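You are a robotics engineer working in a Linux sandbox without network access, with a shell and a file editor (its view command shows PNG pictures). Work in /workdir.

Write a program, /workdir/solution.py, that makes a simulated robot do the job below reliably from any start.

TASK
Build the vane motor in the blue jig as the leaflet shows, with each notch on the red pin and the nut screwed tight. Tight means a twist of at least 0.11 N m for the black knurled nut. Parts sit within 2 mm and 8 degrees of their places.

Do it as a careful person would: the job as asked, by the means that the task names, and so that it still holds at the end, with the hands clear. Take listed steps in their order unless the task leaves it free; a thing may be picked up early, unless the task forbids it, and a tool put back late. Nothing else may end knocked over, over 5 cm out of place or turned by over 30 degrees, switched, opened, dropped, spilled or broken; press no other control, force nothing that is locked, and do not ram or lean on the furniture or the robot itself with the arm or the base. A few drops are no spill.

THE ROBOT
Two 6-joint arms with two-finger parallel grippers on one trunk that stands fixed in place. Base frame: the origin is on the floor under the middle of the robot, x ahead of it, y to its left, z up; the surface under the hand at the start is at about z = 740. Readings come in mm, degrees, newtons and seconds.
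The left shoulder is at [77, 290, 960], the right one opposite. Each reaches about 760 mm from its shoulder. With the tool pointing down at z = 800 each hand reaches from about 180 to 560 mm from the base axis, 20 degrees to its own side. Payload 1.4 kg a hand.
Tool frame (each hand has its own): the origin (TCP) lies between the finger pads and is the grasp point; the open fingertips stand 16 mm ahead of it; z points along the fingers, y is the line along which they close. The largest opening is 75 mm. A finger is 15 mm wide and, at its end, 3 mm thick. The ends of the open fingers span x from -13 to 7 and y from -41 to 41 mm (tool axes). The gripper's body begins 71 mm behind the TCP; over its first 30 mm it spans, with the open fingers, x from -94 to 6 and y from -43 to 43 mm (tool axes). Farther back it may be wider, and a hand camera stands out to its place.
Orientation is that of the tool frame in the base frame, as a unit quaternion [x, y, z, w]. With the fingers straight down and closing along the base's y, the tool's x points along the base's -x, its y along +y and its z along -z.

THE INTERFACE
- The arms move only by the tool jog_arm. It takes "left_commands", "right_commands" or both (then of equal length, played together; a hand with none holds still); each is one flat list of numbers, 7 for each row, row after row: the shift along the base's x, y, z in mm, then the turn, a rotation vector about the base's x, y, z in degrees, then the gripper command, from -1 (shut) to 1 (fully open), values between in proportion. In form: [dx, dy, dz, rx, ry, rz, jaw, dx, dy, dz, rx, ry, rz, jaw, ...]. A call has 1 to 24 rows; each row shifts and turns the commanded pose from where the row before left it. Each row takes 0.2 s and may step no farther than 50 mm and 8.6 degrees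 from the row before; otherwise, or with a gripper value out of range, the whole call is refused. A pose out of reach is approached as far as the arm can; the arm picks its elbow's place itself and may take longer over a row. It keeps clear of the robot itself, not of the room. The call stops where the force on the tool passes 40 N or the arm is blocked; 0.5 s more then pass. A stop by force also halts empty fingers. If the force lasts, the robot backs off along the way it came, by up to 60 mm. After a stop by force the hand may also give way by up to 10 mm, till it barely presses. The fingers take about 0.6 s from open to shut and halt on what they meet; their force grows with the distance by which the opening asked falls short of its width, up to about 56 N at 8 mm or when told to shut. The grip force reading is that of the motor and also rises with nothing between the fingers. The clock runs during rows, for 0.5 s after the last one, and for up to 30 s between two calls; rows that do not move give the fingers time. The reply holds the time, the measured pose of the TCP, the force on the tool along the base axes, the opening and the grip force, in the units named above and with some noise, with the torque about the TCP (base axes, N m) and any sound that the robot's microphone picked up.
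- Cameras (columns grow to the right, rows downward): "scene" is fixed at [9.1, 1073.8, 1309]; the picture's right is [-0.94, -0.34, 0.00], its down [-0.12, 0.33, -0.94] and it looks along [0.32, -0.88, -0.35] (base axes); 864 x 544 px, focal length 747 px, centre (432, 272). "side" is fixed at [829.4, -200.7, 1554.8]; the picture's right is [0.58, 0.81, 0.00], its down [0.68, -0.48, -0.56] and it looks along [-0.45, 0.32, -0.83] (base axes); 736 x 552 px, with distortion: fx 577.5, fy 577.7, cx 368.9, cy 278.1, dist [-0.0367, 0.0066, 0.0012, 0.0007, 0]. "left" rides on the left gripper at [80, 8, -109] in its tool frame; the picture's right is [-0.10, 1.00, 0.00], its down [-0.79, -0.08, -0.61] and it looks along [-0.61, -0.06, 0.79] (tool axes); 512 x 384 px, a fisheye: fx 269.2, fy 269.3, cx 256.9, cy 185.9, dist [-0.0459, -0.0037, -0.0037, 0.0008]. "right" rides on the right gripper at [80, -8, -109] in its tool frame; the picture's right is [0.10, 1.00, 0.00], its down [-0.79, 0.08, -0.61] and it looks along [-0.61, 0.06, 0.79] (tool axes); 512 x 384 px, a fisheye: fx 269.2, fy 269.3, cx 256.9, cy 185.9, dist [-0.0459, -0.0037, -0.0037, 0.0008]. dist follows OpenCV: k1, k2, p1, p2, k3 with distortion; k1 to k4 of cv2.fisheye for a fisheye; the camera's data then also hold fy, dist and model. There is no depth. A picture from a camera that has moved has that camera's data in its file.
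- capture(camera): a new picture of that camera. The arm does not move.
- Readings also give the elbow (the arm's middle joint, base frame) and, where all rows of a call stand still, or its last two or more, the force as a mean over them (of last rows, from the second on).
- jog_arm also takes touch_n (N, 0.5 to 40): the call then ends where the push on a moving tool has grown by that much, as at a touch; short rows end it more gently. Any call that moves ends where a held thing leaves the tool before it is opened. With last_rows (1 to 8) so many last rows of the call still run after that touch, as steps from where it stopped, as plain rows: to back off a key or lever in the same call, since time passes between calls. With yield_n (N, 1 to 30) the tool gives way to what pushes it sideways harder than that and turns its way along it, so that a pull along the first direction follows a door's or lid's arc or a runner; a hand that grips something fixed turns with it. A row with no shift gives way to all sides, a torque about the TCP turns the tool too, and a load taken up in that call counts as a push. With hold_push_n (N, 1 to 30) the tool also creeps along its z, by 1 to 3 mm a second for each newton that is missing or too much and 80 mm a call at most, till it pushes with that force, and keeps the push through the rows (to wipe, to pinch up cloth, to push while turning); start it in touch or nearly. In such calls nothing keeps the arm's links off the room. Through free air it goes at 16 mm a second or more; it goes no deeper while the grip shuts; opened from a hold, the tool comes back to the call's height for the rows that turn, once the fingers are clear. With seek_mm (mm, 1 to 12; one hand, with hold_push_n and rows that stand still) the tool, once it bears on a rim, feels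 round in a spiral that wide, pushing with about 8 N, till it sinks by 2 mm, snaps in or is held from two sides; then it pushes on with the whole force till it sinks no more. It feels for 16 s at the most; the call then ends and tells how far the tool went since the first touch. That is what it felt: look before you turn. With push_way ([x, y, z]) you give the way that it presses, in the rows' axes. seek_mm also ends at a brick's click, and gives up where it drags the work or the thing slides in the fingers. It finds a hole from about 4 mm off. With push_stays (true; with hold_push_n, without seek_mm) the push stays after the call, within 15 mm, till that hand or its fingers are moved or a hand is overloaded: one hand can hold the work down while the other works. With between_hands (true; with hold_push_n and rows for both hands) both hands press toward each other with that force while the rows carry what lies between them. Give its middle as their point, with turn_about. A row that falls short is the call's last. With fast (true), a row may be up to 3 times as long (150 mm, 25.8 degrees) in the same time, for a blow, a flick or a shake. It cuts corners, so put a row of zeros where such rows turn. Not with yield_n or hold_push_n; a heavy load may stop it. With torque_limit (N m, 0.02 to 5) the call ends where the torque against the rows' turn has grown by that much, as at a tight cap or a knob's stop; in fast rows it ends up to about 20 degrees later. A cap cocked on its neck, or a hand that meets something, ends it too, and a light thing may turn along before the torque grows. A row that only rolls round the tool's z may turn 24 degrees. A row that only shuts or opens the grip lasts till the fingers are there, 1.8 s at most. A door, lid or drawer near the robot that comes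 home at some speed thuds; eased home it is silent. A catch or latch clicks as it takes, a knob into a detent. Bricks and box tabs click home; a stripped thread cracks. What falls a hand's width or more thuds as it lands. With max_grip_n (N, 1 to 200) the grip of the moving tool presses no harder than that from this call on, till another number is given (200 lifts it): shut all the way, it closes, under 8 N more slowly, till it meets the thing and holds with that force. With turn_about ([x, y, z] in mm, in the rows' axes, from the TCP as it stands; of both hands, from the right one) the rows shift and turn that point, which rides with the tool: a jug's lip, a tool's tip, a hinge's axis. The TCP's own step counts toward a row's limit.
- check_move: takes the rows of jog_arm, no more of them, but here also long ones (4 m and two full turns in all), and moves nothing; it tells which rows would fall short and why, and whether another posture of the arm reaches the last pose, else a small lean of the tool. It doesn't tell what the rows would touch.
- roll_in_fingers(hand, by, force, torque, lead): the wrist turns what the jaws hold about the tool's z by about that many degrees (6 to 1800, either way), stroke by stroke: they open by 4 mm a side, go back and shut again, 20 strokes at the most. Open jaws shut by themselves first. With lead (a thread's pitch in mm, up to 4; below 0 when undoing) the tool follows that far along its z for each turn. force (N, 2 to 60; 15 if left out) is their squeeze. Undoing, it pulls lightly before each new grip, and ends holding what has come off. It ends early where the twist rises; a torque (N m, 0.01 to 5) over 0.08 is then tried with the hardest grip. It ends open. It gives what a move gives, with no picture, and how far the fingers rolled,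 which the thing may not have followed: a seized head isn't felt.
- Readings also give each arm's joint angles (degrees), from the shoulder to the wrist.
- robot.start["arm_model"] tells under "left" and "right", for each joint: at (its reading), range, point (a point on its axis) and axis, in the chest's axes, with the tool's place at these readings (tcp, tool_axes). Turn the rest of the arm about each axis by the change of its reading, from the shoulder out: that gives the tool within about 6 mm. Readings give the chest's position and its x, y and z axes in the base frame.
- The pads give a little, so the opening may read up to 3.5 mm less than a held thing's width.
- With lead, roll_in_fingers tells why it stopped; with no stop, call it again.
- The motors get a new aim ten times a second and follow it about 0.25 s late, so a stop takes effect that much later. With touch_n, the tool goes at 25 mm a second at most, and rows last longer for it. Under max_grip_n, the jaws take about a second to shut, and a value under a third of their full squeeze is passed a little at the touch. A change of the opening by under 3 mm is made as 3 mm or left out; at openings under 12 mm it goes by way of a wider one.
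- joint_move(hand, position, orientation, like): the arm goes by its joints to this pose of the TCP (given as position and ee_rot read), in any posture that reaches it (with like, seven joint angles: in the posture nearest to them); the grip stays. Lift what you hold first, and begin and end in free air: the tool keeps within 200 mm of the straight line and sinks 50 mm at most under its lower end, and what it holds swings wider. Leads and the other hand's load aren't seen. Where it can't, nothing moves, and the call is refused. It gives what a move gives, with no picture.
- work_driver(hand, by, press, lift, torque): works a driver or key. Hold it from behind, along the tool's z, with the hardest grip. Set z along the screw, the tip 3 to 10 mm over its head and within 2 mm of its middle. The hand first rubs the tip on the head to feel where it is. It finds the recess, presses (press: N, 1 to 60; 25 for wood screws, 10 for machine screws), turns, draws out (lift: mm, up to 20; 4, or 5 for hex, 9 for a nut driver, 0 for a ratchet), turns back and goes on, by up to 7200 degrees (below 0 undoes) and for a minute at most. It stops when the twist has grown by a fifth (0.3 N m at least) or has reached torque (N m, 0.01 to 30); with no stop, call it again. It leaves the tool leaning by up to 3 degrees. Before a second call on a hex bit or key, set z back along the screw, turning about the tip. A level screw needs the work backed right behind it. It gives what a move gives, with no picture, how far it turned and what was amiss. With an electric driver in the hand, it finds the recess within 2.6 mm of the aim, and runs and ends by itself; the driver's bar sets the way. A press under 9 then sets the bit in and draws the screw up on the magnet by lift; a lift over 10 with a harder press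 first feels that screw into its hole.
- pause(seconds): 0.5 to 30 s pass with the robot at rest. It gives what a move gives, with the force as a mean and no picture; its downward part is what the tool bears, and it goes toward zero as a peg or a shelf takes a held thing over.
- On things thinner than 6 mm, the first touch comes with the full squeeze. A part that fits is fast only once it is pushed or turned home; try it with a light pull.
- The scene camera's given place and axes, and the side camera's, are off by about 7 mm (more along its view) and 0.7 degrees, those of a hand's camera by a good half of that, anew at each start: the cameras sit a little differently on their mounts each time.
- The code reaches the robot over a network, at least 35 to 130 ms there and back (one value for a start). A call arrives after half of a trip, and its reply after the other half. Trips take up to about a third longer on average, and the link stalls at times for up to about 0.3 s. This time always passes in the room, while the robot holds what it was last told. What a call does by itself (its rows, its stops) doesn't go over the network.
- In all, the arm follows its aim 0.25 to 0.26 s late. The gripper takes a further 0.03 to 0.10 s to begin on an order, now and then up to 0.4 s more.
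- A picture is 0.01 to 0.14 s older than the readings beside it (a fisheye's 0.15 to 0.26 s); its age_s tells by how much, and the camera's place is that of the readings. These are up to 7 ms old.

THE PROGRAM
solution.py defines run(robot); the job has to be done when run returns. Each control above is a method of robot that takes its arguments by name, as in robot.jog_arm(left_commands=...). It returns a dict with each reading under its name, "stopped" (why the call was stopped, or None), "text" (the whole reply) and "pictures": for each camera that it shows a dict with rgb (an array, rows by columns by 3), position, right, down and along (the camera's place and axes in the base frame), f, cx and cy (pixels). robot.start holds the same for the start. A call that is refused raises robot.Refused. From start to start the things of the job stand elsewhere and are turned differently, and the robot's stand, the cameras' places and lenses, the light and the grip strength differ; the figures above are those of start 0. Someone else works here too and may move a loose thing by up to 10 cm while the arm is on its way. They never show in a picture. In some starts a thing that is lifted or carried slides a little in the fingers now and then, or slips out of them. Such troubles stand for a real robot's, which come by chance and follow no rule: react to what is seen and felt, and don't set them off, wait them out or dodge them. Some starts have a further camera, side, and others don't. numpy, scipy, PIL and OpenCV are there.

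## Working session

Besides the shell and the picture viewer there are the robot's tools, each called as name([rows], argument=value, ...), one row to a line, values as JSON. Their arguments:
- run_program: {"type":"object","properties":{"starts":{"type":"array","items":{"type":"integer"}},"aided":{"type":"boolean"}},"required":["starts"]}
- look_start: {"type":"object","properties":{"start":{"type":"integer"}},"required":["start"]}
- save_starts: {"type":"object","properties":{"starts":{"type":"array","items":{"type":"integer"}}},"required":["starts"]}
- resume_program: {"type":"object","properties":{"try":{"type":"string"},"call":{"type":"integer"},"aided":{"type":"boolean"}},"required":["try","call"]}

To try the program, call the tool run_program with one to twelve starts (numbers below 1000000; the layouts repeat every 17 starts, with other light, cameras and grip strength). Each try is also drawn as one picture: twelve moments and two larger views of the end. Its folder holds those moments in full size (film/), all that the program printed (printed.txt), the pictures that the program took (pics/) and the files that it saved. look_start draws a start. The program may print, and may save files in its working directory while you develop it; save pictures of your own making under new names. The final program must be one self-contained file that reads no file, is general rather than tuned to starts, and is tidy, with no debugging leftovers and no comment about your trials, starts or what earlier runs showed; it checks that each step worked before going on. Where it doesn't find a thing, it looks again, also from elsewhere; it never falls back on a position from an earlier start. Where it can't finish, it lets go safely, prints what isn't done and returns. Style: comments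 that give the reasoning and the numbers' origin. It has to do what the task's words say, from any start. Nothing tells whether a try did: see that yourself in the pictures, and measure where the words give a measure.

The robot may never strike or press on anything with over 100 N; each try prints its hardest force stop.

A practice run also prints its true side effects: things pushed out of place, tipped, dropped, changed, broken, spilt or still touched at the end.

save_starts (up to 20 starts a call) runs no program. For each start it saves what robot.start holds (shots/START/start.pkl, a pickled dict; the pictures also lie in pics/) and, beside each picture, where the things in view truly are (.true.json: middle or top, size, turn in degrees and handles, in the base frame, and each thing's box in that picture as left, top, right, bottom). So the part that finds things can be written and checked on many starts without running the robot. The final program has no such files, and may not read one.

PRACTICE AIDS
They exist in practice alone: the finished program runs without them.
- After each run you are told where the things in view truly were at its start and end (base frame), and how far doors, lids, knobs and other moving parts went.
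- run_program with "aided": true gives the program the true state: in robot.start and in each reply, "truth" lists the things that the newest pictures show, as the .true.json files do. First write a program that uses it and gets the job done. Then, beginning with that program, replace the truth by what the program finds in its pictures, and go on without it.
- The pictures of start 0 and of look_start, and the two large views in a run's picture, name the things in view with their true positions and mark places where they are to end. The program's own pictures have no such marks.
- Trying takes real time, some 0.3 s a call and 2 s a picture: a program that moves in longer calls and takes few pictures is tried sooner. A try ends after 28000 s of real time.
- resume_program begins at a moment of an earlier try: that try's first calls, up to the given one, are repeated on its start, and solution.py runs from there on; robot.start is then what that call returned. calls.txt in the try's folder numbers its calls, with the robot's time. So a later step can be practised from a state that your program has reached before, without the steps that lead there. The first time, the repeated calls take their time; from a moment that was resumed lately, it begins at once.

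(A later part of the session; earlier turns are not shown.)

```bash
cd /workdir && cat src/g_job.py
```

```text
# ---------------------------------------------------------------- taking a thing and seating it

def report(twist):  # DEBUG
    return (twist * [1, 1, 1, 57.3, 57.3, 57.3]).round(1)  # DEBUG


SIGHT = rotation([0, -np.arctan2(80, 125), 0])  # tool axes, turned so that z runs from the camera to the fingertips


class Hole:
    """Where round the believed place the way in may lie, given the spots that were tried in vain."""

    SPOTS = np.stack(np.meshgrid(*[np.arange(-3, 3.1, 0.25)] * 2), -1).reshape(-1, 2)

    def __init__(self, play):
        self.play, self.chance = play, np.exp(-0.5 * (self.SPOTS ** 2).sum(1))

    def missed(self, spot):
        self.chance *= 1 - 0.6 * np.exp(-0.5 * (((self.SPOTS - spot) / self.play) ** 2).sum(1))

    def likeliest(self):
        return self.SPOTS[self.chance.argmax()]


class Hand:
    """One arm's dealings with one thing."""

    def __init__(self, bench, way):
        self.bench, self.way, self.arm, self.thing = bench, way, way.arm, way.thing
        self.shape, self.part = way.grips.shape, way.grips.part
        self.held = self.gripped = inverse(way.hold)  # the thing in the tool frame: now, and at the grip
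        self.jig = bench.calibration.jig  # as this hand's newest picture shows it
        self.seat, self.touched = way.seat, False
        self.place = inverse(self.jig) @ way.seat.frame

    def holding(self):
        """The pads give, so the opening reads up to 3.5 mm under the width."""
        return self.arm.jaw == -1 and max(1.5, self.part.width - 4.5) < self.arm.opening < self.part.width + 2

    def hover(self):
        """Looks down on the thing from the safe height."""
        self.bench.call(self.arm)
        self.arm.set_jaw(self.part.span)
        frame = self.thing.frame
        self.arm.travel(raised(frame @ self.way.hold, max(30, SAFE - frame[2, 3] - self.part.tips)))
        if not self.bench.check_round(self.thing, self.arm.look()):
            self.thing.balked.append(heading(self.arm.tool()))
            raise Lost(f'the {self.shape.name} is not where it was')

    def feel_bench(self):
        """Finds a small thing's distance: it lies where the line of sight meets the bench that the tips touch."""
        arm = self.arm
        if arm.touch_down(raised(self.thing.frame @ self.way.hold, -self.part.tips)):
            picture = arm.look()
            level = min(carry(picture.tool, picture.fingers.corners(side))[:, 2].min() for side in (1, -1))
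            sight = self.thing.frame[:3, 3] - picture.camera[:3, 3]
            guess = pose(sight * (level - self.thing.frame[2, 3]) / sight[2]) @ self.thing.frame
            fit = best_fit(self.shape, search(self.shape, guess, picture, 4, 0.8) + [guess], picture,
                           spread([3, 3, 0.1], 0.3), blockers=self.bench.things(self.thing))
            print('   felt', fit.count, round(fit.support, 2), report(gap(self.thing.frame, fit.frame)), 'level', round(level, 1), arm.reply[arm.hand + '_ft_force'])  # DEBUG
            if fit.support > 0.5:
                self.bench.update(self.thing, fit.frame)

    def close_in(self):
        """Brings the open fingers round the thing, until they stand well for the grip.

        The fingers centre the thing between them, and the picture tells where it sits along
        them. But a thin part needs the right height, and a vane needs the right corner.
        """
        arm, part, goal = self.arm, self.part, self.thing.frame @ self.way.hold
        allowed = np.array([1.2, 2.5, 3.0] if self.shape is VANE else [2.0, 2.5, 1.2 if part.top - part.tips < 8 else 2.5])
        for attempt in range(7):
            miss = gap(goal, arm.tool())
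            along = miss[:3] @ upright(0, 0, 0, heading(arm.tool()))[:3, :3] + 1.5 * UP * (self.shape is VANE)
            print('   at', along.round(1), report(miss)[3:])  # DEBUG
            if (np.abs(along) < allowed * (1 + attempt / 5)).all():
                return
            if attempt > 0 and along[2] > 6:
                break
            if np.abs(along[:2]).max() < 4 and abs(along[2]) < allowed[2]:
                arm.peck(goal, TIPS.mean(0), 0, False)
            else:
                arm.drop_in(goal)
        self.thing.balked.append(heading(goal))
        raise Trouble(f'the fingers do not get round the {self.shape.name}')

    def take(self):
        arm, part, hold = self.arm, self.part, self.way.hold
        arm.span = part.span
        arm.set_jaw(part.wide)
        arm.travel(raised(self.thing.frame @ hold, part.top - part.tips + 11))
        before, picture = self.thing.frame, arm.look()
        there = self.bench.check(self.thing, picture, 10)
        if self.thing.strayed and self.shape in (NUT, UPTURNED[NUT]):
            self.bench.check_nut(self.thing, picture)
        if self.thing.shape is not self.shape or abs(yaw_of(inverse(before) @ self.thing.frame)) > 20:
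            raise Trouble(f'the {self.shape.name} is turned otherwise than it seemed from above')
        if not there:
            raise Lost(f'the {self.shape.name} is not where it was')
        if part.small and self.thing.frame[2, 3] < TABLE + 10:
            self.feel_bench()
            arm.drop_in(self.thing.frame @ hold)
        else:
            arm.line(self.thing.frame @ hold, 50)
        self.close_in()
        arm.grip(0)
        arm.play(max_grip_n=200)
        print('   gripped', arm.opening, arm.reply[arm.hand + '_finger_force'])  # DEBUG
        picture = arm.look()
        if not self.holding():
            self.thing.balked.append(heading(picture.tool))
            raise Lost(f'the fingers shut without the {self.shape.name}')
        if self.thing.slot is not None:
            self.bench.check(self.thing, picture, 4)
        self.gripped = inverse(picture.tool) @ self.thing.frame
        self.gripped[1, 3] = 0
        self.see_held(picture, [(pose(SIGHT[:, 0] * x), 0.05) for x in (-3, -1.5, 1.5, 3)], 0)
        if self.shape in PLATES:
            frame = picture.tool @ self.held
            self.held = inverse(picture.tool) @ to_notch(frame, picture, frame)
        self.gripped = self.held
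        self.thing.slot, self.thing.balked, arm.load, arm.span = None, [], part.weight, 75

    def see_held(self, picture, changes, strictness):
        """Measures how the thing sits in the fingers: as at the grip, or after one of the changes.

        The smaller the thing, the less one picture tells about its distance, so there each fit
        keeps to its guess. A change has to earn its handicap in support, and each millimetre
        by which a guess needs correcting counts against it by the strictness.
        """
        if not self.holding():
            raise Lost(f'the {self.shape.name} is not in the fingers')
        doubt, axes = spread([1.2, 0.5, self.part.width / 100], [1, 1.5, 1.5]), picture.tool[:3, :3] @ SIGHT
        self.held, least, samples = self.gripped, 0, 0
        for change, handicap in [(np.eye(4), 0), *changes] * (self.shape is not VANE):  # a vane hardly shows
            guess = picture.tool @ change @ self.gripped
            fit = Fit(self.shape, guess, [picture], doubt, axes)
            samples = samples or fit.count + 5  # a guess gains nothing by hiding the edges that speak against it
            merit = min(fit.support, fit.found.sum() / samples) - handicap - strictness * abs(gap(guess, fit.frame)[:3] @ axes[:, 0])
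            if handicap == 0 or merit > least and fit.support > 0.5: print('   held', fit.count, round(fit.support, 2), report(gap(self.gripped, inverse(picture.tool) @ fit.frame)), 'total', report(gap(inverse(self.way.hold), inverse(picture.tool) @ fit.frame)), 'anew' * (handicap > 0), round(merit, 2))  # DEBUG
            if merit > least and fit.support > 0.5:
                self.held, least = inverse(picture.tool) @ fit.frame, merit
            if handicap == 0 and merit > 0.75:
                break
        LOG.notes.append(('held', len(LOG.log), self.shape.name, inverse(picture.camera) @ picture.tool @ self.held, inverse(picture.camera) @ picture.tool @ self.gripped))  # DEBUG

    def see_jig(self, picture, span=0):
        """Fits the jig, so that the arm's remaining errors drop out of the place of the seat."""
        blockers = self.bench.stack(self.jig) + [Thing(self.shape, picture.tool @ self.held)] * self.holding()
        guesses = [self.jig] + (search(JIG, self.jig, picture, span, 1.5) if span else [])
        fit = best_fit(JIG, guesses, picture, spread(3, 0.7), blockers=blockers, reach=6)
        print('   jig', fit.count, round(fit.support, 2), report(gap(self.jig, fit.frame)), 'tilt', round(tilt_of(fit.frame), 2))  # DEBUG
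        LOG.notes.append(('jig', len(LOG.log), 'jig', inverse(picture.camera) @ fit.frame))  # DEBUG
        if fit.support > 0.5:
            self.jig = fit.frame
        if self.shape is VANE:  # the rotor has some play in its socket
            rotor = self.bench.built[2]
            blockers = [thing for thing in blockers if thing.shape is not ROTOR]
            fit = Fit(ROTOR, self.jig @ rotor.frame, [picture], spread([0.7, 0.7, 0.3], [0.2, 0.2, 4]), blockers=blockers)
            print('   rotor', fit.count, round(fit.support, 2), report(gap(self.jig @ rotor.frame, fit.frame)))  # DEBUG
            if fit.support > 0.6:
                frame = inverse(self.jig) @ fit.frame
                frame = upright(*np.clip(frame[:2, 3], -0.8, 0.8), rotor.frame[2, 3], yaw_of(frame))
                self.place, rotor.frame = frame @ inverse(rotor.frame) @ self.place, frame

    def see(self, span=0):
        """The thing may slide toward the fingertips, and once it has met something, swing between the pads."""
        picture, middle = self.arm.look(), pose(TIPS.mean(0))
        slides = [(pose(UP * slide), 0.05) for slide in (2, 4, 6)]
        swings = [(moved(middle, np.radians([0, 0, 0, 0, swing, 0])) @ inverse(middle), 0.15)
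                  for swing in (-20, -12, -6, 6, 12, 20) if self.touched]
        self.see_held(picture, slides + swings, 0.2)
        self.see_jig(picture, span)
        drift = self.way.hold @ self.held
        if tilt_of(drift) > 10 or (self.part.period and abs(yaw_of(drift)) > 15):
            raise Trouble(f'the {self.shape.name} sits askew in the fingers')

    def target(self, rise, spot=(0, 0)):
        """The tool's pose that holds the thing this far over its seat."""
        return self.jig @ raised(self.place, rise) @ pose((*spot, 0)) @ inverse(self.held)

    def miss(self):
        """How far the thing is from its seat, as a twist in the seat's axes."""
        return gap(np.eye(4), inverse(self.jig @ self.place) @ self.arm.tool() @ self.held)

    def approach(self):
        """Looks from well over the jig, and comes down to the gate; the aim is set right before anything is near."""
        arm, seat = self.arm, self.seat
        arm.travel(self.target(seat.clear + 16), self.part.tips)
        self.see(8)
        arm.follow([arm.reaching(self.target(rise)) for rise in sorted({seat.gate + 5, seat.clear + 5})[::-1]], 60)
        self.see()

    def press(self, ledge):
        """Follows the thing down for as long as it sinks, and returns the height at which it stops."""
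        while max(0.5, self.seat.aim + 2.5) < (rise := self.miss()[2]) < ledge - 1:
            ledge = rise
            self.arm.line(self.target(max(rise - 14, self.seat.aim)), 40, False)
            print('  lower', report(self.miss()), self.arm.reply[self.arm.hand + '_ft_force'])  # DEBUG
        return rise

    def insert(self):
        """Pecks at the gate until the thing goes in, and so on at every later ledge, until it is seated."""
        arm, seat = self.arm, self.seat
        self.approach()
        ledge, hole, blocked = seat.gate, Hole(seat.play), False
        for attempt in range(24):
            miss, spot = self.miss(), hole.likeliest()
            askew = np.hypot(*(miss[:2] - spot)) > 3.5 or np.degrees(np.hypot(*miss[3:5])) > (3 if self.shape is VANE else 1.5) + attempt / 8
            print('  over', round(ledge, 1), report(miss), spot, 'askew' * int(askew), 'high' * int(miss[2] > seat.gate + 11))  # DEBUG
            if miss[2] > seat.gate + 11:  # it has come down on the end of the thread
                self.approach()
                continue
            if askew:
                arm.drop_in(self.target(ledge + 4, spot))
            else:
                lift = blocked or miss[2] < ledge + 1.5
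                arm.peck(self.target(ledge, spot), self.held[:3, 3], min(8, ledge - seat.aim), lift)
                self.touched = True
                print('  peck', report(self.miss()), arm.reply[arm.hand + '_ft_force'])  # DEBUG
                if (rise := self.press(ledge)) < ledge - 2.5:
                    ledge, hole = rise, Hole(seat.play)
            blocked = not askew
            self.see()
            # The fingers may be what stops it: a thing that stays a little high, but right
            # over its seat, is let go in the end, and the look afterward decides.
            miss = self.miss()
            if miss[2] < seat.loose + 1.5 * (attempt > 5 and np.hypot(*miss[:2]) < 0.8):
                return
            if blocked:
                hole.missed(miss[:2])
        raise Trouble(f'the {self.shape.name} does not go in')

    def set_down(self, seat):
        """Stands the thing on the bench, going down until it no longer follows."""
        self.place = inverse(self.jig) @ seat.frame
        self.arm.travel(self.target(12), 35)  # of all things the rotor hangs lowest
        self.arm.touch_down(self.target(0))
        print('  set down', report(gap(self.jig @ self.place, self.arm.tool() @ self.held)), self.arm.reply[self.arm.hand + '_ft_force'], np.degrees(self.arm.joints).round())  # DEBUG
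        self.let_go(self.part.wide)

    def put_aside(self):
        """Stands the thing at the free place that this grip reaches best."""
        grips, obstacles = self.way.grips, self.bench.obstacles(self.thing)
        tables = [(grips.taking(stop, obstacles)[self.way.grip[0]], stop) for stop in self.bench.stops(self.thing)]
        costs, stop = min(tables, key=lambda pair: pair[0].min())
        self.set_down(Seat(stop @ upright(0, 0, 0, (costs.argmin() - self.way.grip[1]) * grips.step)))

    def let_go(self, opening):
        """Opens the fingers and draws them straight up, clear of the thing."""
        arm = self.arm
        self.thing.frame = arm.tool() @ self.held
        self.bench.update(self.thing, self.thing.frame)
        arm.load = 0
        arm.grip(opening)
        arm.line(raised(arm.tool(), max(25, self.shape.high[2] - self.part.tips + 10)), 60)
        arm.grip(75)
        arm.play()

    def lies_home(self, picture):
        """Whether a picture shows the part in its seat. If it shows it higher up, that place is kept."""
        home, blockers = self.jig @ self.place, [Thing(JIG, self.jig), *self.bench.stack(self.jig)]
        if self.shape is VANE:  # its edges are lost in the slot's, but its red top is plain
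< truncated lines 264-271 >
...] in self.shape.name and t['centre'][2] > 760])  # DEBUG
        LOG.notes.append(('placed', len(LOG.log), self.shape.name, inverse(picture.camera) @ fit.frame))  # DEBUG
        if fit.support < 0.5:
            return False
        if self.shape is NUT:  # the bearing has much its outline; only the nut is a third as bright as the plate
            top, plate = (picture.colours(carry(fit.frame, hoop(*circle)))[:, 0] for circle in ((9, 16), (24, -11)))
            if np.median(top) > 0.42 * np.percentile(plate, 75):
                return False
        self.bench.update(self.thing, fit.frame)
        if self.shape is ROTOR:  # its square has some play in the socket
            self.place = self.place @ upright(0, 0, 0, yaw_of(inverse(home) @ fit.frame))
        return gap(home, fit.frame)[2] < 2

    def verify(self):
        """Looks whether the part lies home, if need be from more sides; if so it counts as built in."""
        for view in [None, *self.bench.views_of(self.arm, self.jig @ self.place, 3)]:
            if view is not None:
                self.arm.travel(view)
            picture = self.arm.look()
            self.see_jig(picture, 0 if view is None else 8)
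            if self.lies_home(picture):
                self.bench.loose.remove(self.thing)
                self.bench.built.append(Thing(self.shape, upright(*self.place[:3, 3], yaw_of(self.place))))
                return
        raise Trouble(f'the {self.shape.name} does not lie home')


class Spanner(Hand):
    """Screws the nut down in strokes, as far round as an arm can go without letting go."""

    TRAVEL, PITCH = 8, 1.25  # from where the nut catches down to the bearing, and of the thread
    OPENING = 50
    # The robot's stop goes by the torque beyond its own friction, so 0.16 N m pass the 0.11 asked.
    # At this squeeze the pads slip near 0.27 N m, which keeps a late stop from harming the thread.
    TORQUE, SQUEEZE = 0.16, 40

    def __init__(self, bench):
        grips, frame = Grips(bench.arms, NUT), raised(bench.calibration.jig @ bench.built.pop().frame, -self.TRAVEL)
        grip, sweep = grips.longest_turn(frame, (0, self.TRAVEL), self.OPENING, bench.obstacles())
        super().__init__(bench, Way(Thing(NUT, frame), grips, grip, Seat(frame)))
        self.sweep, self.rise = min(sweep - YAW_STEP, 200), self.TRAVEL
        self.idle = [0.1]  # torque readings of strokes that ran free: the wrist's own friction
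        print('== spanner call', LOG.base + len(LOG.log), self.arm.hand, grips.kinds[grip[0]][1:], 'cost 0 sweep', self.sweep)  # DEBUG
        if self.sweep < 40:
            raise Trouble('no arm can turn the nut')

    def arc(self, end, rise):
        """Joint waypoints round the shaft, to this many degrees clockwise from the start of a stroke."""
        start = wrapped(-yaw_of(inverse(self.jig @ self.place) @ self.arm.tool() @ self.held) - 100) + 100
        return [self.arm.reaching(self.jig @ self.place @ upright(0, 0, rise, -angle) @ self.way.hold)
                for angle in np.linspace(start, end, int(abs(end - start) / 10) + 2)[1:]]

    def measure(self):
        """Finds how high the nut still stands, and brings the open fingers round it."""
        picture = self.arm.look()
        self.see_jig(picture, 6)
        seat = self.jig @ self.place
        fit = best_fit(NUT, [raised(seat, self.rise + change) for change in (0, -2, 2)], picture, spread([0.4, 0.4, 3], 0.3))
        if fit.support > 0.45:
            self.rise = np.clip(gap(seat, fit.frame)[2], 0, self.TRAVEL)
        print('  nut', fit.count, round(fit.support, 2), round(gap(seat, fit.frame)[2], 1), 'hand', report(self.miss()), [(t['centre'][2], t['yaw']) for t in LOG.log[-1][2].get('truth', []) if 'nut' in t['name']])  # DEBUG
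        for _ in range(3):
            if np.abs(self.miss()[:3] - UP * self.rise).max() > 2.5:
                self.arm.drop_in(self.target(self.rise))

    def stroke(self, degrees, speed):
        """Grips, turns, lets go and turns back; tells whether the nut resisted."""
        arm = self.arm
        arm.grip(0)
        arm.play(max_grip_n=self.SQUEEZE)
        if not self.holding():
            raise Trouble('the fingers shut without the nut')
        self.rise = max(0, self.rise - degrees / 360 * self.PITCH)
        stop = arm.follow(self.arc(degrees, self.rise - 1), speed, False, torque_limit=self.TORQUE)
        # The robot may miss a twist that rises within a row; then the reading at the end shows it.
        twist = arm.reply[arm.hand + '_ft_torque'][2]
        resisted = 'torque' in stop or 'left the tool' in stop or twist > np.median(self.idle) + self.TORQUE
        self.idle += [twist] * (not stop and not resisted)
        resisted &= self.holding()  # fingers that have slid off the top tell nothing
        print('   stroke', degrees, report(self.miss()), arm.reply[arm.hand + '_ft_force'], twist, arm.opening, arm.reply[arm.hand + '_finger_force'], stop[:90] or None)  # DEBUG
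        arm.grip(self.OPENING)
        arm.play()
        arm.follow(self.arc(0, self.rise))
        return resisted

    def tighten(self):
        """The nut is tight when it is seen down on the bearing and resists two strokes in a row.

        Pads that slip fast over the knurl may show little torque, so near the end every
        other stroke is a short, slow one.
        """
        self.bench.call(self.arm)
        self.arm.set_jaw(self.OPENING)
        self.arm.travel(self.target(self.rise + 10))
        self.see_jig(self.arm.look(), 8)
        self.arm.line(self.target(self.rise), 50)
        resisted, short = 0, False
        for _ in range(int(self.TRAVEL / self.PITCH * 360 / self.sweep) + 24):
            self.measure()
            if resisted > 1 and self.rise < 2:
                return
            if resisted > 3:
                raise Trouble(f'the nut jams {self.rise:.0f} mm over the bearing')
            short = resisted > 0 or (self.rise < 1.2 and not short)
            resisted = resisted + 1 if self.stroke(*((30, 20) if short else (self.sweep, 160))) else 0
        raise Trouble('the nut does not get tight')


# ---------------------------------------------------------------- the job

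def stacked(height, clear, gate, loose=1.5):
    """A seat on the jig's axis, from heights over the bench."""
    return Seat(upright(0, 0, height), clear - height, gate - height, loose)


# The leaflet's order. The posts end at 67, the rotor's body at 57.5, its shaft at 70.5, its thread
# at 84. The fingers cannot follow the upper bearing into its pocket, nor a vane into its slot:
# those are let go once they are guided, and slide the rest of the way.
STEPS = [(BEARING, stacked(21, 67, 24, 1.6)), (LOWER_PLATE, stacked(24, 67, 67)), (ROTOR, stacked(8, 34, 34)),
         (CYLINDER, stacked(34, 84, 67)), *[(VANE, Seat(None, 23.3, 23.3, 19.5, 17, (1.0, 0.5)))] * 4,
         (UPPER_PLATE, stacked(58, 84, 70.5)), (BEARING, stacked(63, 84, 70.5, 5)), (NUT, stacked(79, 84, 84, 2.5))]
PATIENCE, MOVES = 12, 45  # mishaps, and moves of parts, after which the job is given up


class Job:
    def __init__(self, robot):
        self.arms = [Arm(robot, hand) for hand in ('left', 'right')]
        self.bench = Bench(self.arms)
        self.hand, self.spanner, self.failures, self.moves = None, None, 0, 0

    def seats(self, shape, seat):
        """The places that are still open for this shape."""
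        jig = self.bench.calibration.jig
        if isinstance(shape, Fallen):  # it is first righted on the bench, and taken anew from there
            thing = next(thing for thing in self.bench.loose if thing.shape is shape)
            return [Seat(stop @ upright(0, 0, 0, yaw) @ shape.swung) for stop in self.bench.stops(thing) for yaw in (0, 180)]
        if shape is not VANE:
            return [seat.at(jig @ seat.frame)]
        slots = [self.bench.built[2].frame @ upright(0, 0, 26.2, yaw) @ pose((14.7, 0, 0)) for yaw in range(0, 360, 90)]
        return [seat.at(jig @ slot) for slot in slots if all(apart(slot, part.frame) > 7 for part in self.bench.built)]

    def plan(self, shape, seat):
        """The next move: straight into the jig, or if that is too awkward, to a stop on the bench."""
        bench, grips, seats = self.bench, Grips(self.arms, shape), self.seats(shape, seat)
        things = [thing for thing in bench.loose if thing.shape is shape]
        things = [thing for thing in things if apart(thing.frame, bench.calibration.jig) < 45] or things
        taking = [grips.taking(thing.frame, bench.obstacles(thing), thing.balked) for thing in things]
        putting = [grips.putting(seat, bench.obstacles(things[0])) for seat in seats]
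        ways = [[grips.best_way(thing, seat, take, put, grips.turns()) for seat, put in zip(seats, putting)]
                for thing, take in zip(things, taking)]
        # The vanes are paired with the slots so that none is left with a slot that it cannot reach.
        count = min(len(things), len(seats))
        pairings = [list(zip(some, others)) for some in itertools.combinations(range(len(things)), count)
                    for others in itertools.permutations(range(len(seats)), count)]
        pairs = min(pairings, key=lambda pairs: sum(min(ways[t][s].cost, 20) for t, s in pairs))
        t, s = min(pairs, key=lambda pair: ways[pair[0]][pair[1]].cost)
        best = self.relay(ways[t][s], putting[s] if shape is VANE else np.min(putting, axis=0))
        if best.cost == np.inf and self.arms[0].bend > 15:
            for arm in self.arms:  # better a shaky arm than none
                arm.bend -= 7
            return self.plan(shape, seat)
        if best.cost == np.inf:
            raise Trouble(f'no arm can bring the {shape.name} to the jig')
        return best

    def relay(self, best, putting):
        """The way to a stop on the bench that is better than this straight one, or else this one."""
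        thing, grips, obstacles = best.thing, best.grips, self.bench.obstacles(best.thing)
        options = [grips, Grips(self.arms, FALLEN, ENDWISE)] if thing.shape is FALLEN else [grips]
        taking = [option.taking(thing.frame, obstacles, thing.balked) for option in options]
        if best.cost > min(table.min() for table in taking) + putting.min() + 3:
            for stop in self.bench.stops(thing):
                stopping = [option.taking(stop, obstacles) for option in options]
                onward = grips.onward(stopping[0], putting)
                ways = [option.by_way_of(thing, Seat(stop), take, put, onward)
                        for option, take, put in zip(options, taking, stopping)]
                best = min(best, *ways, key=lambda way: way.cost)
        return best

    def move(self, shape, seat):
        """Makes one move; the plan is made anew if the close look shows things otherwise."""
        self.moves += 1
        if self.moves > MOVES:
            raise Trouble(f'the {shape.name} is moved about in vain')
        for _ in range(3):
            shape = next(thing.shape for thing in self.bench.loose if thing.shape.name == shape.name)
            way = self.plan(shape, seat)
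            print('==', shape.name + ' off its foot' * isinstance(shape, Fallen), 'call', LOG.base + len(LOG.log), way.arm.hand, way.grips.kinds[way.grip[0]][1:], 'endwise' * (way.grips.part is ENDWISE), 'cost', round(way.cost, 1), 'at', way.thing.frame[:2, 3].round(), 'to', way.seat.frame[:3, 3].round(), 'yaws', [round(heading(f @ way.hold)) for f in (way.thing.frame, way.seat.frame)])  # DEBUG
            self.hand = hand = Hand(self.bench, way)
            hand.hover()
            costs = way.grips.taking(way.thing.frame, self.bench.obstacles(way.thing), way.thing.balked)
            if way.thing.shape is shape and costs[way.grip] < way.taking + 0.8:
                break
        hand.take()
        if way.seat.gate == 0:
            return hand.set_down(way.seat)
        checkpoint(self)  # DEBUG
        hand.insert()
        hand.let_go(hand.part.ajar)
        hand.verify()

    def tighten(self):
        self.hand = self.spanner
        self.hand.tighten()

    def free_hand(self):
        """Takes the working hand up, and stands what it still holds on the bench."""
        hand = self.hand
        hand.arm.span = 75
        if hand is self.spanner or not hand.holding():
            if hand.arm.load:  # it has dropped, so it is to be sought under the hand
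                hand.thing.frame = upright(*hand.arm.tool()[:2, 3], TABLE, yaw_of(hand.thing.frame))
            hand.arm.load = 0
            if hand.arm.jaw == -1:
                hand.arm.grip(hand.part.ajar)
            hand.arm.line(raised(hand.arm.tool(), 30), 60, False)
        else:
            hand.put_aside()

    def recover(self, trouble):
        """Puts things right for another try of the step that went wrong."""
        self.failures += 1
        if self.hand is None or self.failures > PATIENCE:
            raise trouble
        print(f'Trying again, because {trouble}.')
        print('!!', trouble)  # DEBUG
        try:
            self.free_hand()
        except Trouble as further:
            return self.recover(further)
        if isinstance(trouble, Lost) and self.hand is not self.spanner:
            self.bench.seek(self.hand.thing)

    def attempt(self, step, *arguments):
        """Tries one step and tells whether it worked."""
        checkpoint(self)  # DEBUG
        self.hand = None
        try:
            step(*arguments)
        except Trouble as trouble:
            self.recover(trouble)
            return False
        return True

    def build(self):
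        self.bench.survey()
        while len(self.bench.built) < len(STEPS):
            if self.spanner: break  # DEBUG
            self.attempt(self.move, *STEPS[len(self.bench.built)])
        if self.spanner: self.bench.built.append(Thing(NUT, raised(self.spanner.place, 8)))  # DEBUG
        self.spanner = Spanner(self.bench)
        while not self.attempt(self.tighten):
            pass
        self.hand = None

    def left_to_do(self):
        parts = [] if self.spanner else [shape.name for shape, _ in STEPS[len(self.bench.built):]]
        return ', '.join([f'fit the {name}' for name in parts] + ['tighten the nut'])

    def withdraw(self):
        """Stands down whatever is still held, and takes both hands away from the work."""
        if self.hand is not None:
            self.free_hand()
        for arm in self.arms:
            self.bench.park(arm)


def run(robot):
    job = Job(robot) if not RESUME else resumed(robot)
    try:
        job.build()
    except (Trouble, ValueError) as trouble:  # the latter if a fit or a plan has nothing to go on
        if not isinstance(trouble, Trouble): __import__('traceback').print_exc()  # DEBUG
        print(f'Not done: {job.left_to_do()}. Stopped because {trouble}.')
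    try:
        job.withdraw()
    except Trouble as trouble:
        print(f'Not done: take the hands away. Stopped because {trouble}.')
```

```bash
cd /workdir && sed -n 255,280p src/g_job.py; cat src/a_geometry.py
```

```text
        arm.grip(opening)
        arm.line(raised(arm.tool(), max(25, self.shape.high[2] - self.part.tips + 10)), 60)
        arm.grip(75)
        arm.play()

    def lies_home(self, picture):
        """Whether a picture shows the part in its seat. If it shows it higher up, that place is kept."""
        home, blockers = self.jig @ self.place, [Thing(JIG, self.jig), *self.bench.stack(self.jig)]
        if self.shape is VANE:  # its edges are lost in the slot's, but its red top is plain
            top = carry(home, [[x, y, 23.6] for x in range(-4, 5, 2) for y in (-1, 0, 1)])
            red = picture.red(top) & picture.in_view(top, blockers)
            print('  placed', red.sum(), round(red.mean(), 2), report(np.zeros(6)), [(t['centre'], t['yaw'], t['tilt']) for t in LOG.log[-1][2].get('truth', []) if 'vane' in t['name'] and t['centre'][2] > 770])  # DEBUG
            LOG.notes.append(('placed', len(LOG.log), 'vane'))  # DEBUG
            return red.sum() >= 4
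        fit = best_fit(self.shape, [raised(home, rise) for rise in (0, 2, 4, 7)], picture,
                       spread([0.7, 0.7, 1.5], [2, 2, 4]), blockers=blockers)
        print('  placed', fit.count, round(fit.support, 2), report(gap(home, fit.frame)), [(t['centre'], t['yaw'], t['tilt']) for t in LOG.log[-1][2].get('truth', []) if t['name'].split()[-1] in self.shape.name and t['centre'][2] > 760])  # DEBUG
        LOG.notes.append(('placed', len(LOG.log), self.shape.name, inverse(picture.camera) @ fit.frame))  # DEBUG
        if fit.support < 0.5:
            return False
        if self.shape is NUT:  # the bearing has much its outline; only the nut is a third as bright as the plate
            top, plate = (picture.colours(carry(fit.frame, hoop(*circle)))[:, 0] for circle in ((9, 16), (24, -11)))
            if np.median(top) > 0.42 * np.percentile(plate, 75):
                return False
        self.bench.update(self.thing, fit.frame)
        if self.shape is ROTOR:  # its square has some play in the socket
"""Builds the vane motor in the blue jig, part by part, as the leaflet shows.

The arms are soft and their readings are degrees off, while the parts fit
within half a millimetre. So every thing is located by fitting the edges of its
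model to the hand cameras' pictures, each arm is calibrated on the fixed jig,
and the last tenths of a millimetre are left to light contact.

Lengths are in mm. Poses are 4 x 4 matrices. Angles are in radians, except for
yaws, leans and the constants, which are in degrees.
"""
import itertools

import cv2
import numpy as np
from scipy.ndimage import uniform_filter1d
from scipy.spatial.transform import Rotation

TABLE = 740.0  # height of the bench top, as the task gives it
UP = np.array([0.0, 0.0, 1.0])


class Trouble(Exception):
    """A step did not work; the text says what was seen or felt."""


class Lost(Trouble):
    """The thing is neither in the fingers nor where it was."""


# ---------------------------------------------------------------- poses
# Most of these also take whole arrays of poses, so that many grips can be judged at once.

CROSS = np.cross(np.eye(3)[:, None], np.eye(3))


def skew(vector):
    return np.einsum('ijk,...j->...ik', CROSS, vector)


def rotation(vector):
    turn, angle = skew(vector), np.linalg.norm(vector, axis=-1)[..., None, None] / np.pi
    return np.eye(3) + np.sinc(angle) * turn + np.sinc(angle / 2) ** 2 / 2 * turn @ turn


def rotation_vector(matrix):
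    sine = np.einsum('ijk,...kj->...i', CROSS, matrix) / 2
    angle = np.arctan2(np.linalg.norm(sine, axis=-1), (np.einsum('...ii', matrix) - 1) / 2)
    return sine / np.sinc(angle / np.pi)[..., None]


def squared(axes):
    """The rotation whose columns are nearest to three rounded axes."""
    left, _, right = np.linalg.svd(np.transpose(axes))
    return left @ right


def pose(position=(0, 0, 0), axes=np.eye(3)):
    result = np.zeros(np.broadcast_shapes(np.shape(position)[:-1], axes.shape[:-2]) + (4, 4))
    result[..., :3, :3], result[..., :3, 3], result[..., 3, 3] = axes, position, 1
    return result


def upright(x, y, z, yaw=0.0):
    return pose((x, y, z), rotation(UP * np.radians(yaw)))


def tipped(height, degrees):
    """A frame at this height whose z axis is tipped toward +x."""
    return pose(UP * height, rotation([0, np.radians(degrees), 0]))


def inverse(frame):
    return np.linalg.inv(frame)


def carry(frame, points):
    return np.asarray(points) @ frame[:3, :3].T + frame[:3, 3]


def moved(frame, twist):
    """The frame shifted by twist[:3] and turned about its origin by twist[3:]."""
    return pose(frame[..., :3, 3] + twist[..., :3], rotation(twist[..., 3:]) @ frame[..., :3, :3])


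def raised(frame, height):
    return pose(UP * height) @ frame


def gap(start, end):
    """The twist that moves one frame onto another."""
    turn = end[..., :3, :3] @ start[..., :3, :3].swapaxes(-1, -2)
    return np.concatenate([end[..., :3, 3] - start[..., :3, 3], rotation_vector(turn)], -1)


def lever(offset):
    """Turns a twist about one point into the twist about a point that lies at this offset."""
    result = np.eye(6)
    result[:3, 3:] = -skew(offset)
    return result


def yaw_of(frame):
    return np.degrees(np.arctan2(frame[..., 1, 0] - frame[..., 0, 1], frame[..., 0, 0] + frame[..., 1, 1]))


def tilt_of(frame):
    return np.degrees(np.arccos(np.clip(frame[2, 2], -1, 1)))


def wrapped(degrees, period=360):
    return (degrees + period / 2) % period - period / 2


def ramp(value, low, high):
    """0 at low and beyond, 1 at high and beyond."""
    return np.clip((value - low) / (high - low), 0, 1)


def apart(first, second):
    """Level distance between two frames."""
    return np.linalg.norm(first[:2, 3] - second[:2, 3])


def hoop(radius, height, angles=range(0, 360, 10)):
    """Points on a level circle round the z axis."""
    angles = np.radians(angles)
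    return np.c_[radius * np.cos(angles), radius * np.sin(angles), np.full(len(angles), height)]


def tool_axes(yaw, lean):
    """Fingers down with their wide side toward yaw, the tips swung forward by lean."""
    return rotation(UP * np.radians(yaw)) @ rotation([0, np.pi - np.radians(lean), 0])


def heading(tool):
    """The yaw that tool_axes was given."""
    return yaw_of(tool * [-1, 1, -1, 1])


def spread(shift, turn):
    """Six standard deviations of a pose, from millimetres and degrees."""
    return np.r_[np.ones(3) * shift, np.ones(3) * np.radians(turn)]


# ---------------------------------------------------------------- models of the things

SPACING = 1.6  # between samples on an edge: 3 pixels at the fingertips


class Prism:
    """An upright column, round (size is a radius) or square-cornered (two sides)."""

    def __init__(self, size, foot, top, at=(0, 0), mode='add'):
        self.round = np.isscalar(size)
        self.half = size if self.round else np.array(size) / 2
        self.foot, self.top, self.at, self.mode = foot, top, np.array(at, float), mode

    def holds(self, points):
        x, y, z = points[:, 0] - self.at[0], points[:, 1] - self.at[1], points[:, 2]
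        if self.round:
            within = x * x + y * y < self.half ** 2
        else:
            within = (np.abs(x) < self.half[0]) & (np.abs(y) < self.half[1])
        return within & (z > self.foot) & (z < self.top)

    def levels(self):
        """Heights at which upright edges are sampled; too short ones are left out."""
        count = int((self.top - self.foot) / SPACING)
        return np.linspace(self.foot, self.top, count + 2)[1:-1] if count > 2 else []

    def edges(self):
        """Rows of a point and the normals of the two faces that meet in it."""
        if self.round:
            angles = np.linspace(0, 2 * np.pi, int(2 * np.pi * self.half / SPACING) + 4, False)
            rim = [(self.half * n, n) for n in np.c_[np.cos(angles), np.sin(angles)]]
        else:
            rim = [(self.half * (side * n + along * n[::-1]), side * n)
                   for n in np.eye(2) for side in (1, -1)
                   for along in np.linspace(-1, 1, int(2 * self.half @ n[::-1] / SPACING) + 3)[1:-1]]
        rows = [[*(xy + self.at), z, *n, 0, *UP] for z in (self.foot, self.top) for xy, n in rim]
        if not self.round:
            rows += [[*(self.half * [x, y] + self.at), z, 1, 0, 0, 0, 1, 0]
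                     for x in (1, -1) for y in (1, -1) for z in self.levels()]
        return np.array(rows)


class Shape:
    """A thing made of prisms, with its foot at z = 0 and any notch toward +x."""

    posture, on_side = np.eye(4), False

    def __init__(self, name, *prisms):
        self.name, self.prisms, self.standing = name, prisms, self
        rows = [prism.edges() for prism in prisms]
        source = np.repeat(np.arange(len(rows)), [len(row) for row in rows])
        points, first, second = np.split(np.concatenate(rows), 3, axis=1)
        self.low, self.high = points.min(0) - 0.1, points.max(0) + 0.1
        # A real edge has matter in one or three of the four quarters round it.
        quarters = sum(self.holds(points + 0.05 * (a * first + b * second)).astype(int)
                       for a in (1, -1) for b in (1, -1))
        painted = np.array([p.mode == 'paint' for p in prisms])[source] & (quarters == 2)
        real = (quarters % 2 == 1) | (painted & ~self.holds(points + 0.05 * UP))
        real &= (points[:, 2] > 0) | (name != 'holder')  # its white foot is lost in its own shadow
        self.points, self.tangents = points[real], np.cross(second, first)[real]
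        self.source = source[real]
        self.radius = np.linalg.norm(self.points[:, :2], axis=1).max()
        # The outline is what shows from straight above, and so from most sides.
        self.outline = (self.tangents[:, 2] == 0) & (self.points[:, 2] > 1)
        for way in ([0.1, 0, 1], [-0.1, 0, 1], [0, 0.1, 1], [0, -0.1, 1]):
            self.outline &= ~self.hides(self.points, 1e4 * np.array(way))

    def holds(self, points):
        result = ((points > self.low) & (points < self.high)).all(-1)
        near, solid = points[result], np.zeros(result.sum(), bool)
        for prism in self.prisms:
            if prism.mode != 'paint':
                solid[prism.holds(near)] = prism.mode == 'add'
        result[result] = solid
        return result

    def covers(self, points, margin=0.0):
        """Which points lie under or over the shape, or within the margin of that."""
        xy, result = points[..., :2], False
        for prism in self.prisms:
            if prism.mode == 'add' and prism.round:
                result |= np.linalg.norm(xy - prism.at, axis=-1) < prism.half + margin
            elif prism.mode == 'add':
                result |= (np.abs(xy - prism.at) < prism.half + margin).all(-1)
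        return result

    def hides(self, points, eye):
        """Which points (in this shape's frame) it hides from the eye."""
        rays = eye - points
        rays /= np.linalg.norm(rays, axis=1)[:, None]
        steps = np.r_[0.3, 1, np.arange(2, 110, 1.7)]
        return self.holds(points[:, None] + rays[:, None] * steps[:, None]).any(1)

    def seen_from(self, eye):
        """Points, tangents and prism numbers of the edges and silhouettes in view."""
        rows = [np.c_[self.points, self.tangents, self.source]]
        for number, prism in enumerate(self.prisms):
            if prism.round and prism.mode == 'add':
                way = eye[:2] - prism.at
                opening = np.arccos(min(1, prism.half / np.linalg.norm(way)))
                for angle in np.arctan2(way[1], way[0]) + np.array([opening, -opening]):
                    xy = prism.at + prism.half * np.array([np.cos(angle), np.sin(angle)])
                    rows += [[[*xy, z, *UP, number]] for z in prism.levels()]
        rows = np.concatenate(rows)
        rows = rows[~self.hides(rows[:, :3], eye)]
        return rows[:, :3], rows[:, 3:6], rows[:, 6]

    def profile(self, eye):
        """Points and tangents of the edges by which the shape is sought."""
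        return self.points[self.outline], self.tangents[self.outline]


class Fallen(Shape):
    """A shape that is off its foot, until a swing about y by so many degrees makes the better shape of it.

    posture: the frame of the standing model. prisms: its rough bulk.
    """

    def __init__(self, standing, posture, swing, better, *prisms):
        super().__init__(standing.name, *prisms)
        self.standing, self.posture, self.better = standing, posture, better
        self.on_side = abs(posture[2, 2]) < 0.5
        self.righted = posture @ inverse(better.posture)  # the better shape's frame in this one's
        self.swung = tipped(0, 90 - swing) @ inverse(self.righted)  # this frame after the swing, over a place

    def seen_from(self, eye):
        points, tangents, source = self.standing.seen_from(carry(inverse(self.posture), eye))
        return carry(self.posture, points), tangents @ self.posture[:3, :3].T, source

    def profile(self, eye):
        return self.seen_from(eye)[:2]


# The sizes were measured by fitting these models to pictures from many sides.
RED_PIN = (27.74, 0)
JIG = Shape(
    'jig', Prism((89, 89), 0, 5.7), Prism((133, 23), 0, 4.7),
    Prism(4.15, 4.7, 7.4, (57, 0)), Prism(4.15, 4.7, 7.4, (-57, 0)), Prism(39.7, 5.7, 23.7),
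    Prism(15.6, 19.5, 23.7, mode='cut'), Prism((9.5, 9.5), 8, 19.5, mode='cut'),
    Prism(2.3, 23.7, 64, RED_PIN),
    Prism(2.42, 23.7, 64, (-24.26, 20.55)), Prism(2.42, 23.7, 64, (-24.26, -20.55)))
BEARING = Shape('bearing', Prism(14, 0, 8), Prism(6.5, 0, 8, mode='cut'),
                Prism(11.8, 0, 8, mode='paint'), Prism(8.4, 0, 8, mode='paint'))
LOWER_PLATE = Shape('lower plate', Prism(29, 0, 10), Prism(7, 0, 10, mode='cut'),
                    Prism((8, 6.1), 0, 10, (28.6, 0), 'cut'))
UPPER_PLATE = Shape('upper plate', *LOWER_PLATE.prisms, Prism(15.6, 6, 10, mode='cut'))
CYLINDER = Shape('cylinder', Prism(29, 0, 24), Prism(22.4, 0, 24, (-2, 0), 'cut'),
                 Prism((8, 6.1), 0, 24, (28.6, 0), 'cut'))
ROTOR = Shape(
    'rotor', Prism(19.7, 26.2, 49.5),
    *(Prism((14, 4.8), 26.2, 49.5, (x, 0), 'cut') for x in (16.2, -16.2)),
    *(Prism((4.8, 14), 26.2, 49.5, (0, y), 'cut') for y in (16.2, -16.2)),
    Prism(5.9, 49.5, 62.5), Prism(3.8, 62.5, 76), Prism(5.9, 12, 26.2), Prism((8, 8), 0, 12))
VANE = Shape('vane', Prism((10, 4), 0, 23))
NUT = Shape('nut', Prism(13.4, 4.6, 16), Prism(9, 0, 4.6), Prism(4, 0, 16, mode='cut'))
PLATES = (LOWER_PLATE, UPPER_PLATE)
# A toppled rotor may lie on any side, so its model is round throughout; its thread points toward +x.
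FALLEN = Fallen(Shape('rotor', ROTOR.prisms[0], *ROTOR.prisms[5:8], Prism(4.8, 0, 12)),
                tipped(19.7, 90) @ pose(UP * -37.85), 90, ROTOR, Prism((23.3, 39.4), 0, 39.4), Prism((76, 12), 14, 26))
# A nut that has dropped may lie on its knurl or its face. So low over the bench the hand
# has room for a swing of 80 degrees; from there the nut tips the rest of the way.
LYING = Fallen(NUT, tipped(13.4, 90) @ pose(UP * -10.3), 80, NUT, Prism((16, 26.8), 0, 26.8))
UPTURNED = {NUT: Fallen(NUT, tipped(16, 180), 80, LYING, Prism(13.4, 0, 16))}
# A plate that has landed on the wrong face is stood on its rim, and from there laid over.
ON_RIM = {plate: Fallen(plate, tipped(29, 90) @ pose(UP * -5), 75, plate, Prism((10, 58), 0, 58)) for plate in PLATES}
UPTURNED |= {plate: Fallen(plate, tipped(10, 180), 90, ON_RIM[plate], Prism(29, 0, 10)) for plate in PLATES}
HOLDER = Shape('holder', Prism((192, 48), 0, 10.7, (29, 0)), Prism((48, 48), 0, 32.7, (101, 0)),
               Prism(6.5, 10, 32.7, (101, 0), 'cut'))
BOSS, NOTCH = 1, 2  # the numbers of those prisms in their shapes
VANE_SLOTS = (-51, -17, 17, 51)  # along the holder; each vane stands across it, 4 mm over its foot


class Thing:
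    """A shape and where it is believed to be; for a vane in the holder, also its slot."""

    def __init__(self, shape, frame, slot=None):
        self.shape, self.frame, self.slot = shape, frame, slot
        self.balked = []      # the headings of grips that have failed on it
        self.strayed = False  # once it has been lost, it may lie any way up


TIPS = np.array([[7, 0, 16], [-6, 0, 16]])  # the ends of the fingertips' edge, in the tool frame


class Fingers:
    """The gripper at one opening, in the tool frame, as measured in its own pictures."""

    DEPTHS = [-16, 0, 8, 12, 20, 35, 52]                 # behind the TCP
    THICK = [2.8, 5.6, 6.9, 7.7, 11.05, 17.2, 24.5]
    BACK = [-6, -21, -29, -33, -41, -60, -96]            # the wide side's edge
    FRONT = 7                                            # the flat side, toward the camera

    def __init__(self, opening):
        self.half = opening / 2

    def corners(self, side):
        return np.array([[x, side * (self.half + y), -depth]
                         for depth, thick, back in zip(self.DEPTHS, self.THICK, self.BACK)
                         for x, y in ((self.FRONT, 0), (self.FRONT, thick), (back, 0))])

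    def clearance(self, points):
        """About how far the nearest of the points is from fingers, body, camera and its rod."""
        x, y, depth = points[..., 0], np.abs(points[..., 1]) - self.half, -points[..., 2]
        finger = np.max([x - self.FRONT, 0.7 * (np.interp(depth, self.DEPTHS, self.BACK) - x),
                         -y, y - np.interp(depth, self.DEPTHS, self.THICK), -16 - depth], axis=0)
        body = np.max([50 - depth, x - 10, -98 - x, y + self.half - 65], axis=0)
        camera = (np.abs((points - [87, 0, -118]) @ rotation([0, -0.66, 0])) - [24, 26, 14]).max(-1)
        rod = np.max([110 - depth, x - 105, -x, y + self.half - 22], axis=0)
        return np.min([finger, body, camera, rod], axis=(0, -1))

    def seen_from(self, eye):
        """The silhouettes: the flat side's outer edge, the inner face's far edge, the tip."""
        rows = []
        for side in (1, -1):
            outer = np.arange(-14.5, 42, 1.5)
            outer = np.c_[0 * outer + self.FRONT,
                          side * (self.half + np.interp(outer, self.DEPTHS, self.THICK)), -outer]
            inner = np.linspace([-12, side * (self.half + 0.7), 11], [-40, side * (self.half + 0.7), -30], 25)
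            tip = np.linspace([7, side * (self.half + 1.2), 16], [7, side * (self.half + 1.8), 16], 8)
            rows += [np.c_[line, np.gradient(line, axis=0)] for line in (outer, inner, tip)]
        rows = np.concatenate(rows)
        return rows[:, :3], rows[:, 3:] / np.linalg.norm(rows[:, 3:], axis=1)[:, None], 0 * rows[:, 0]
```

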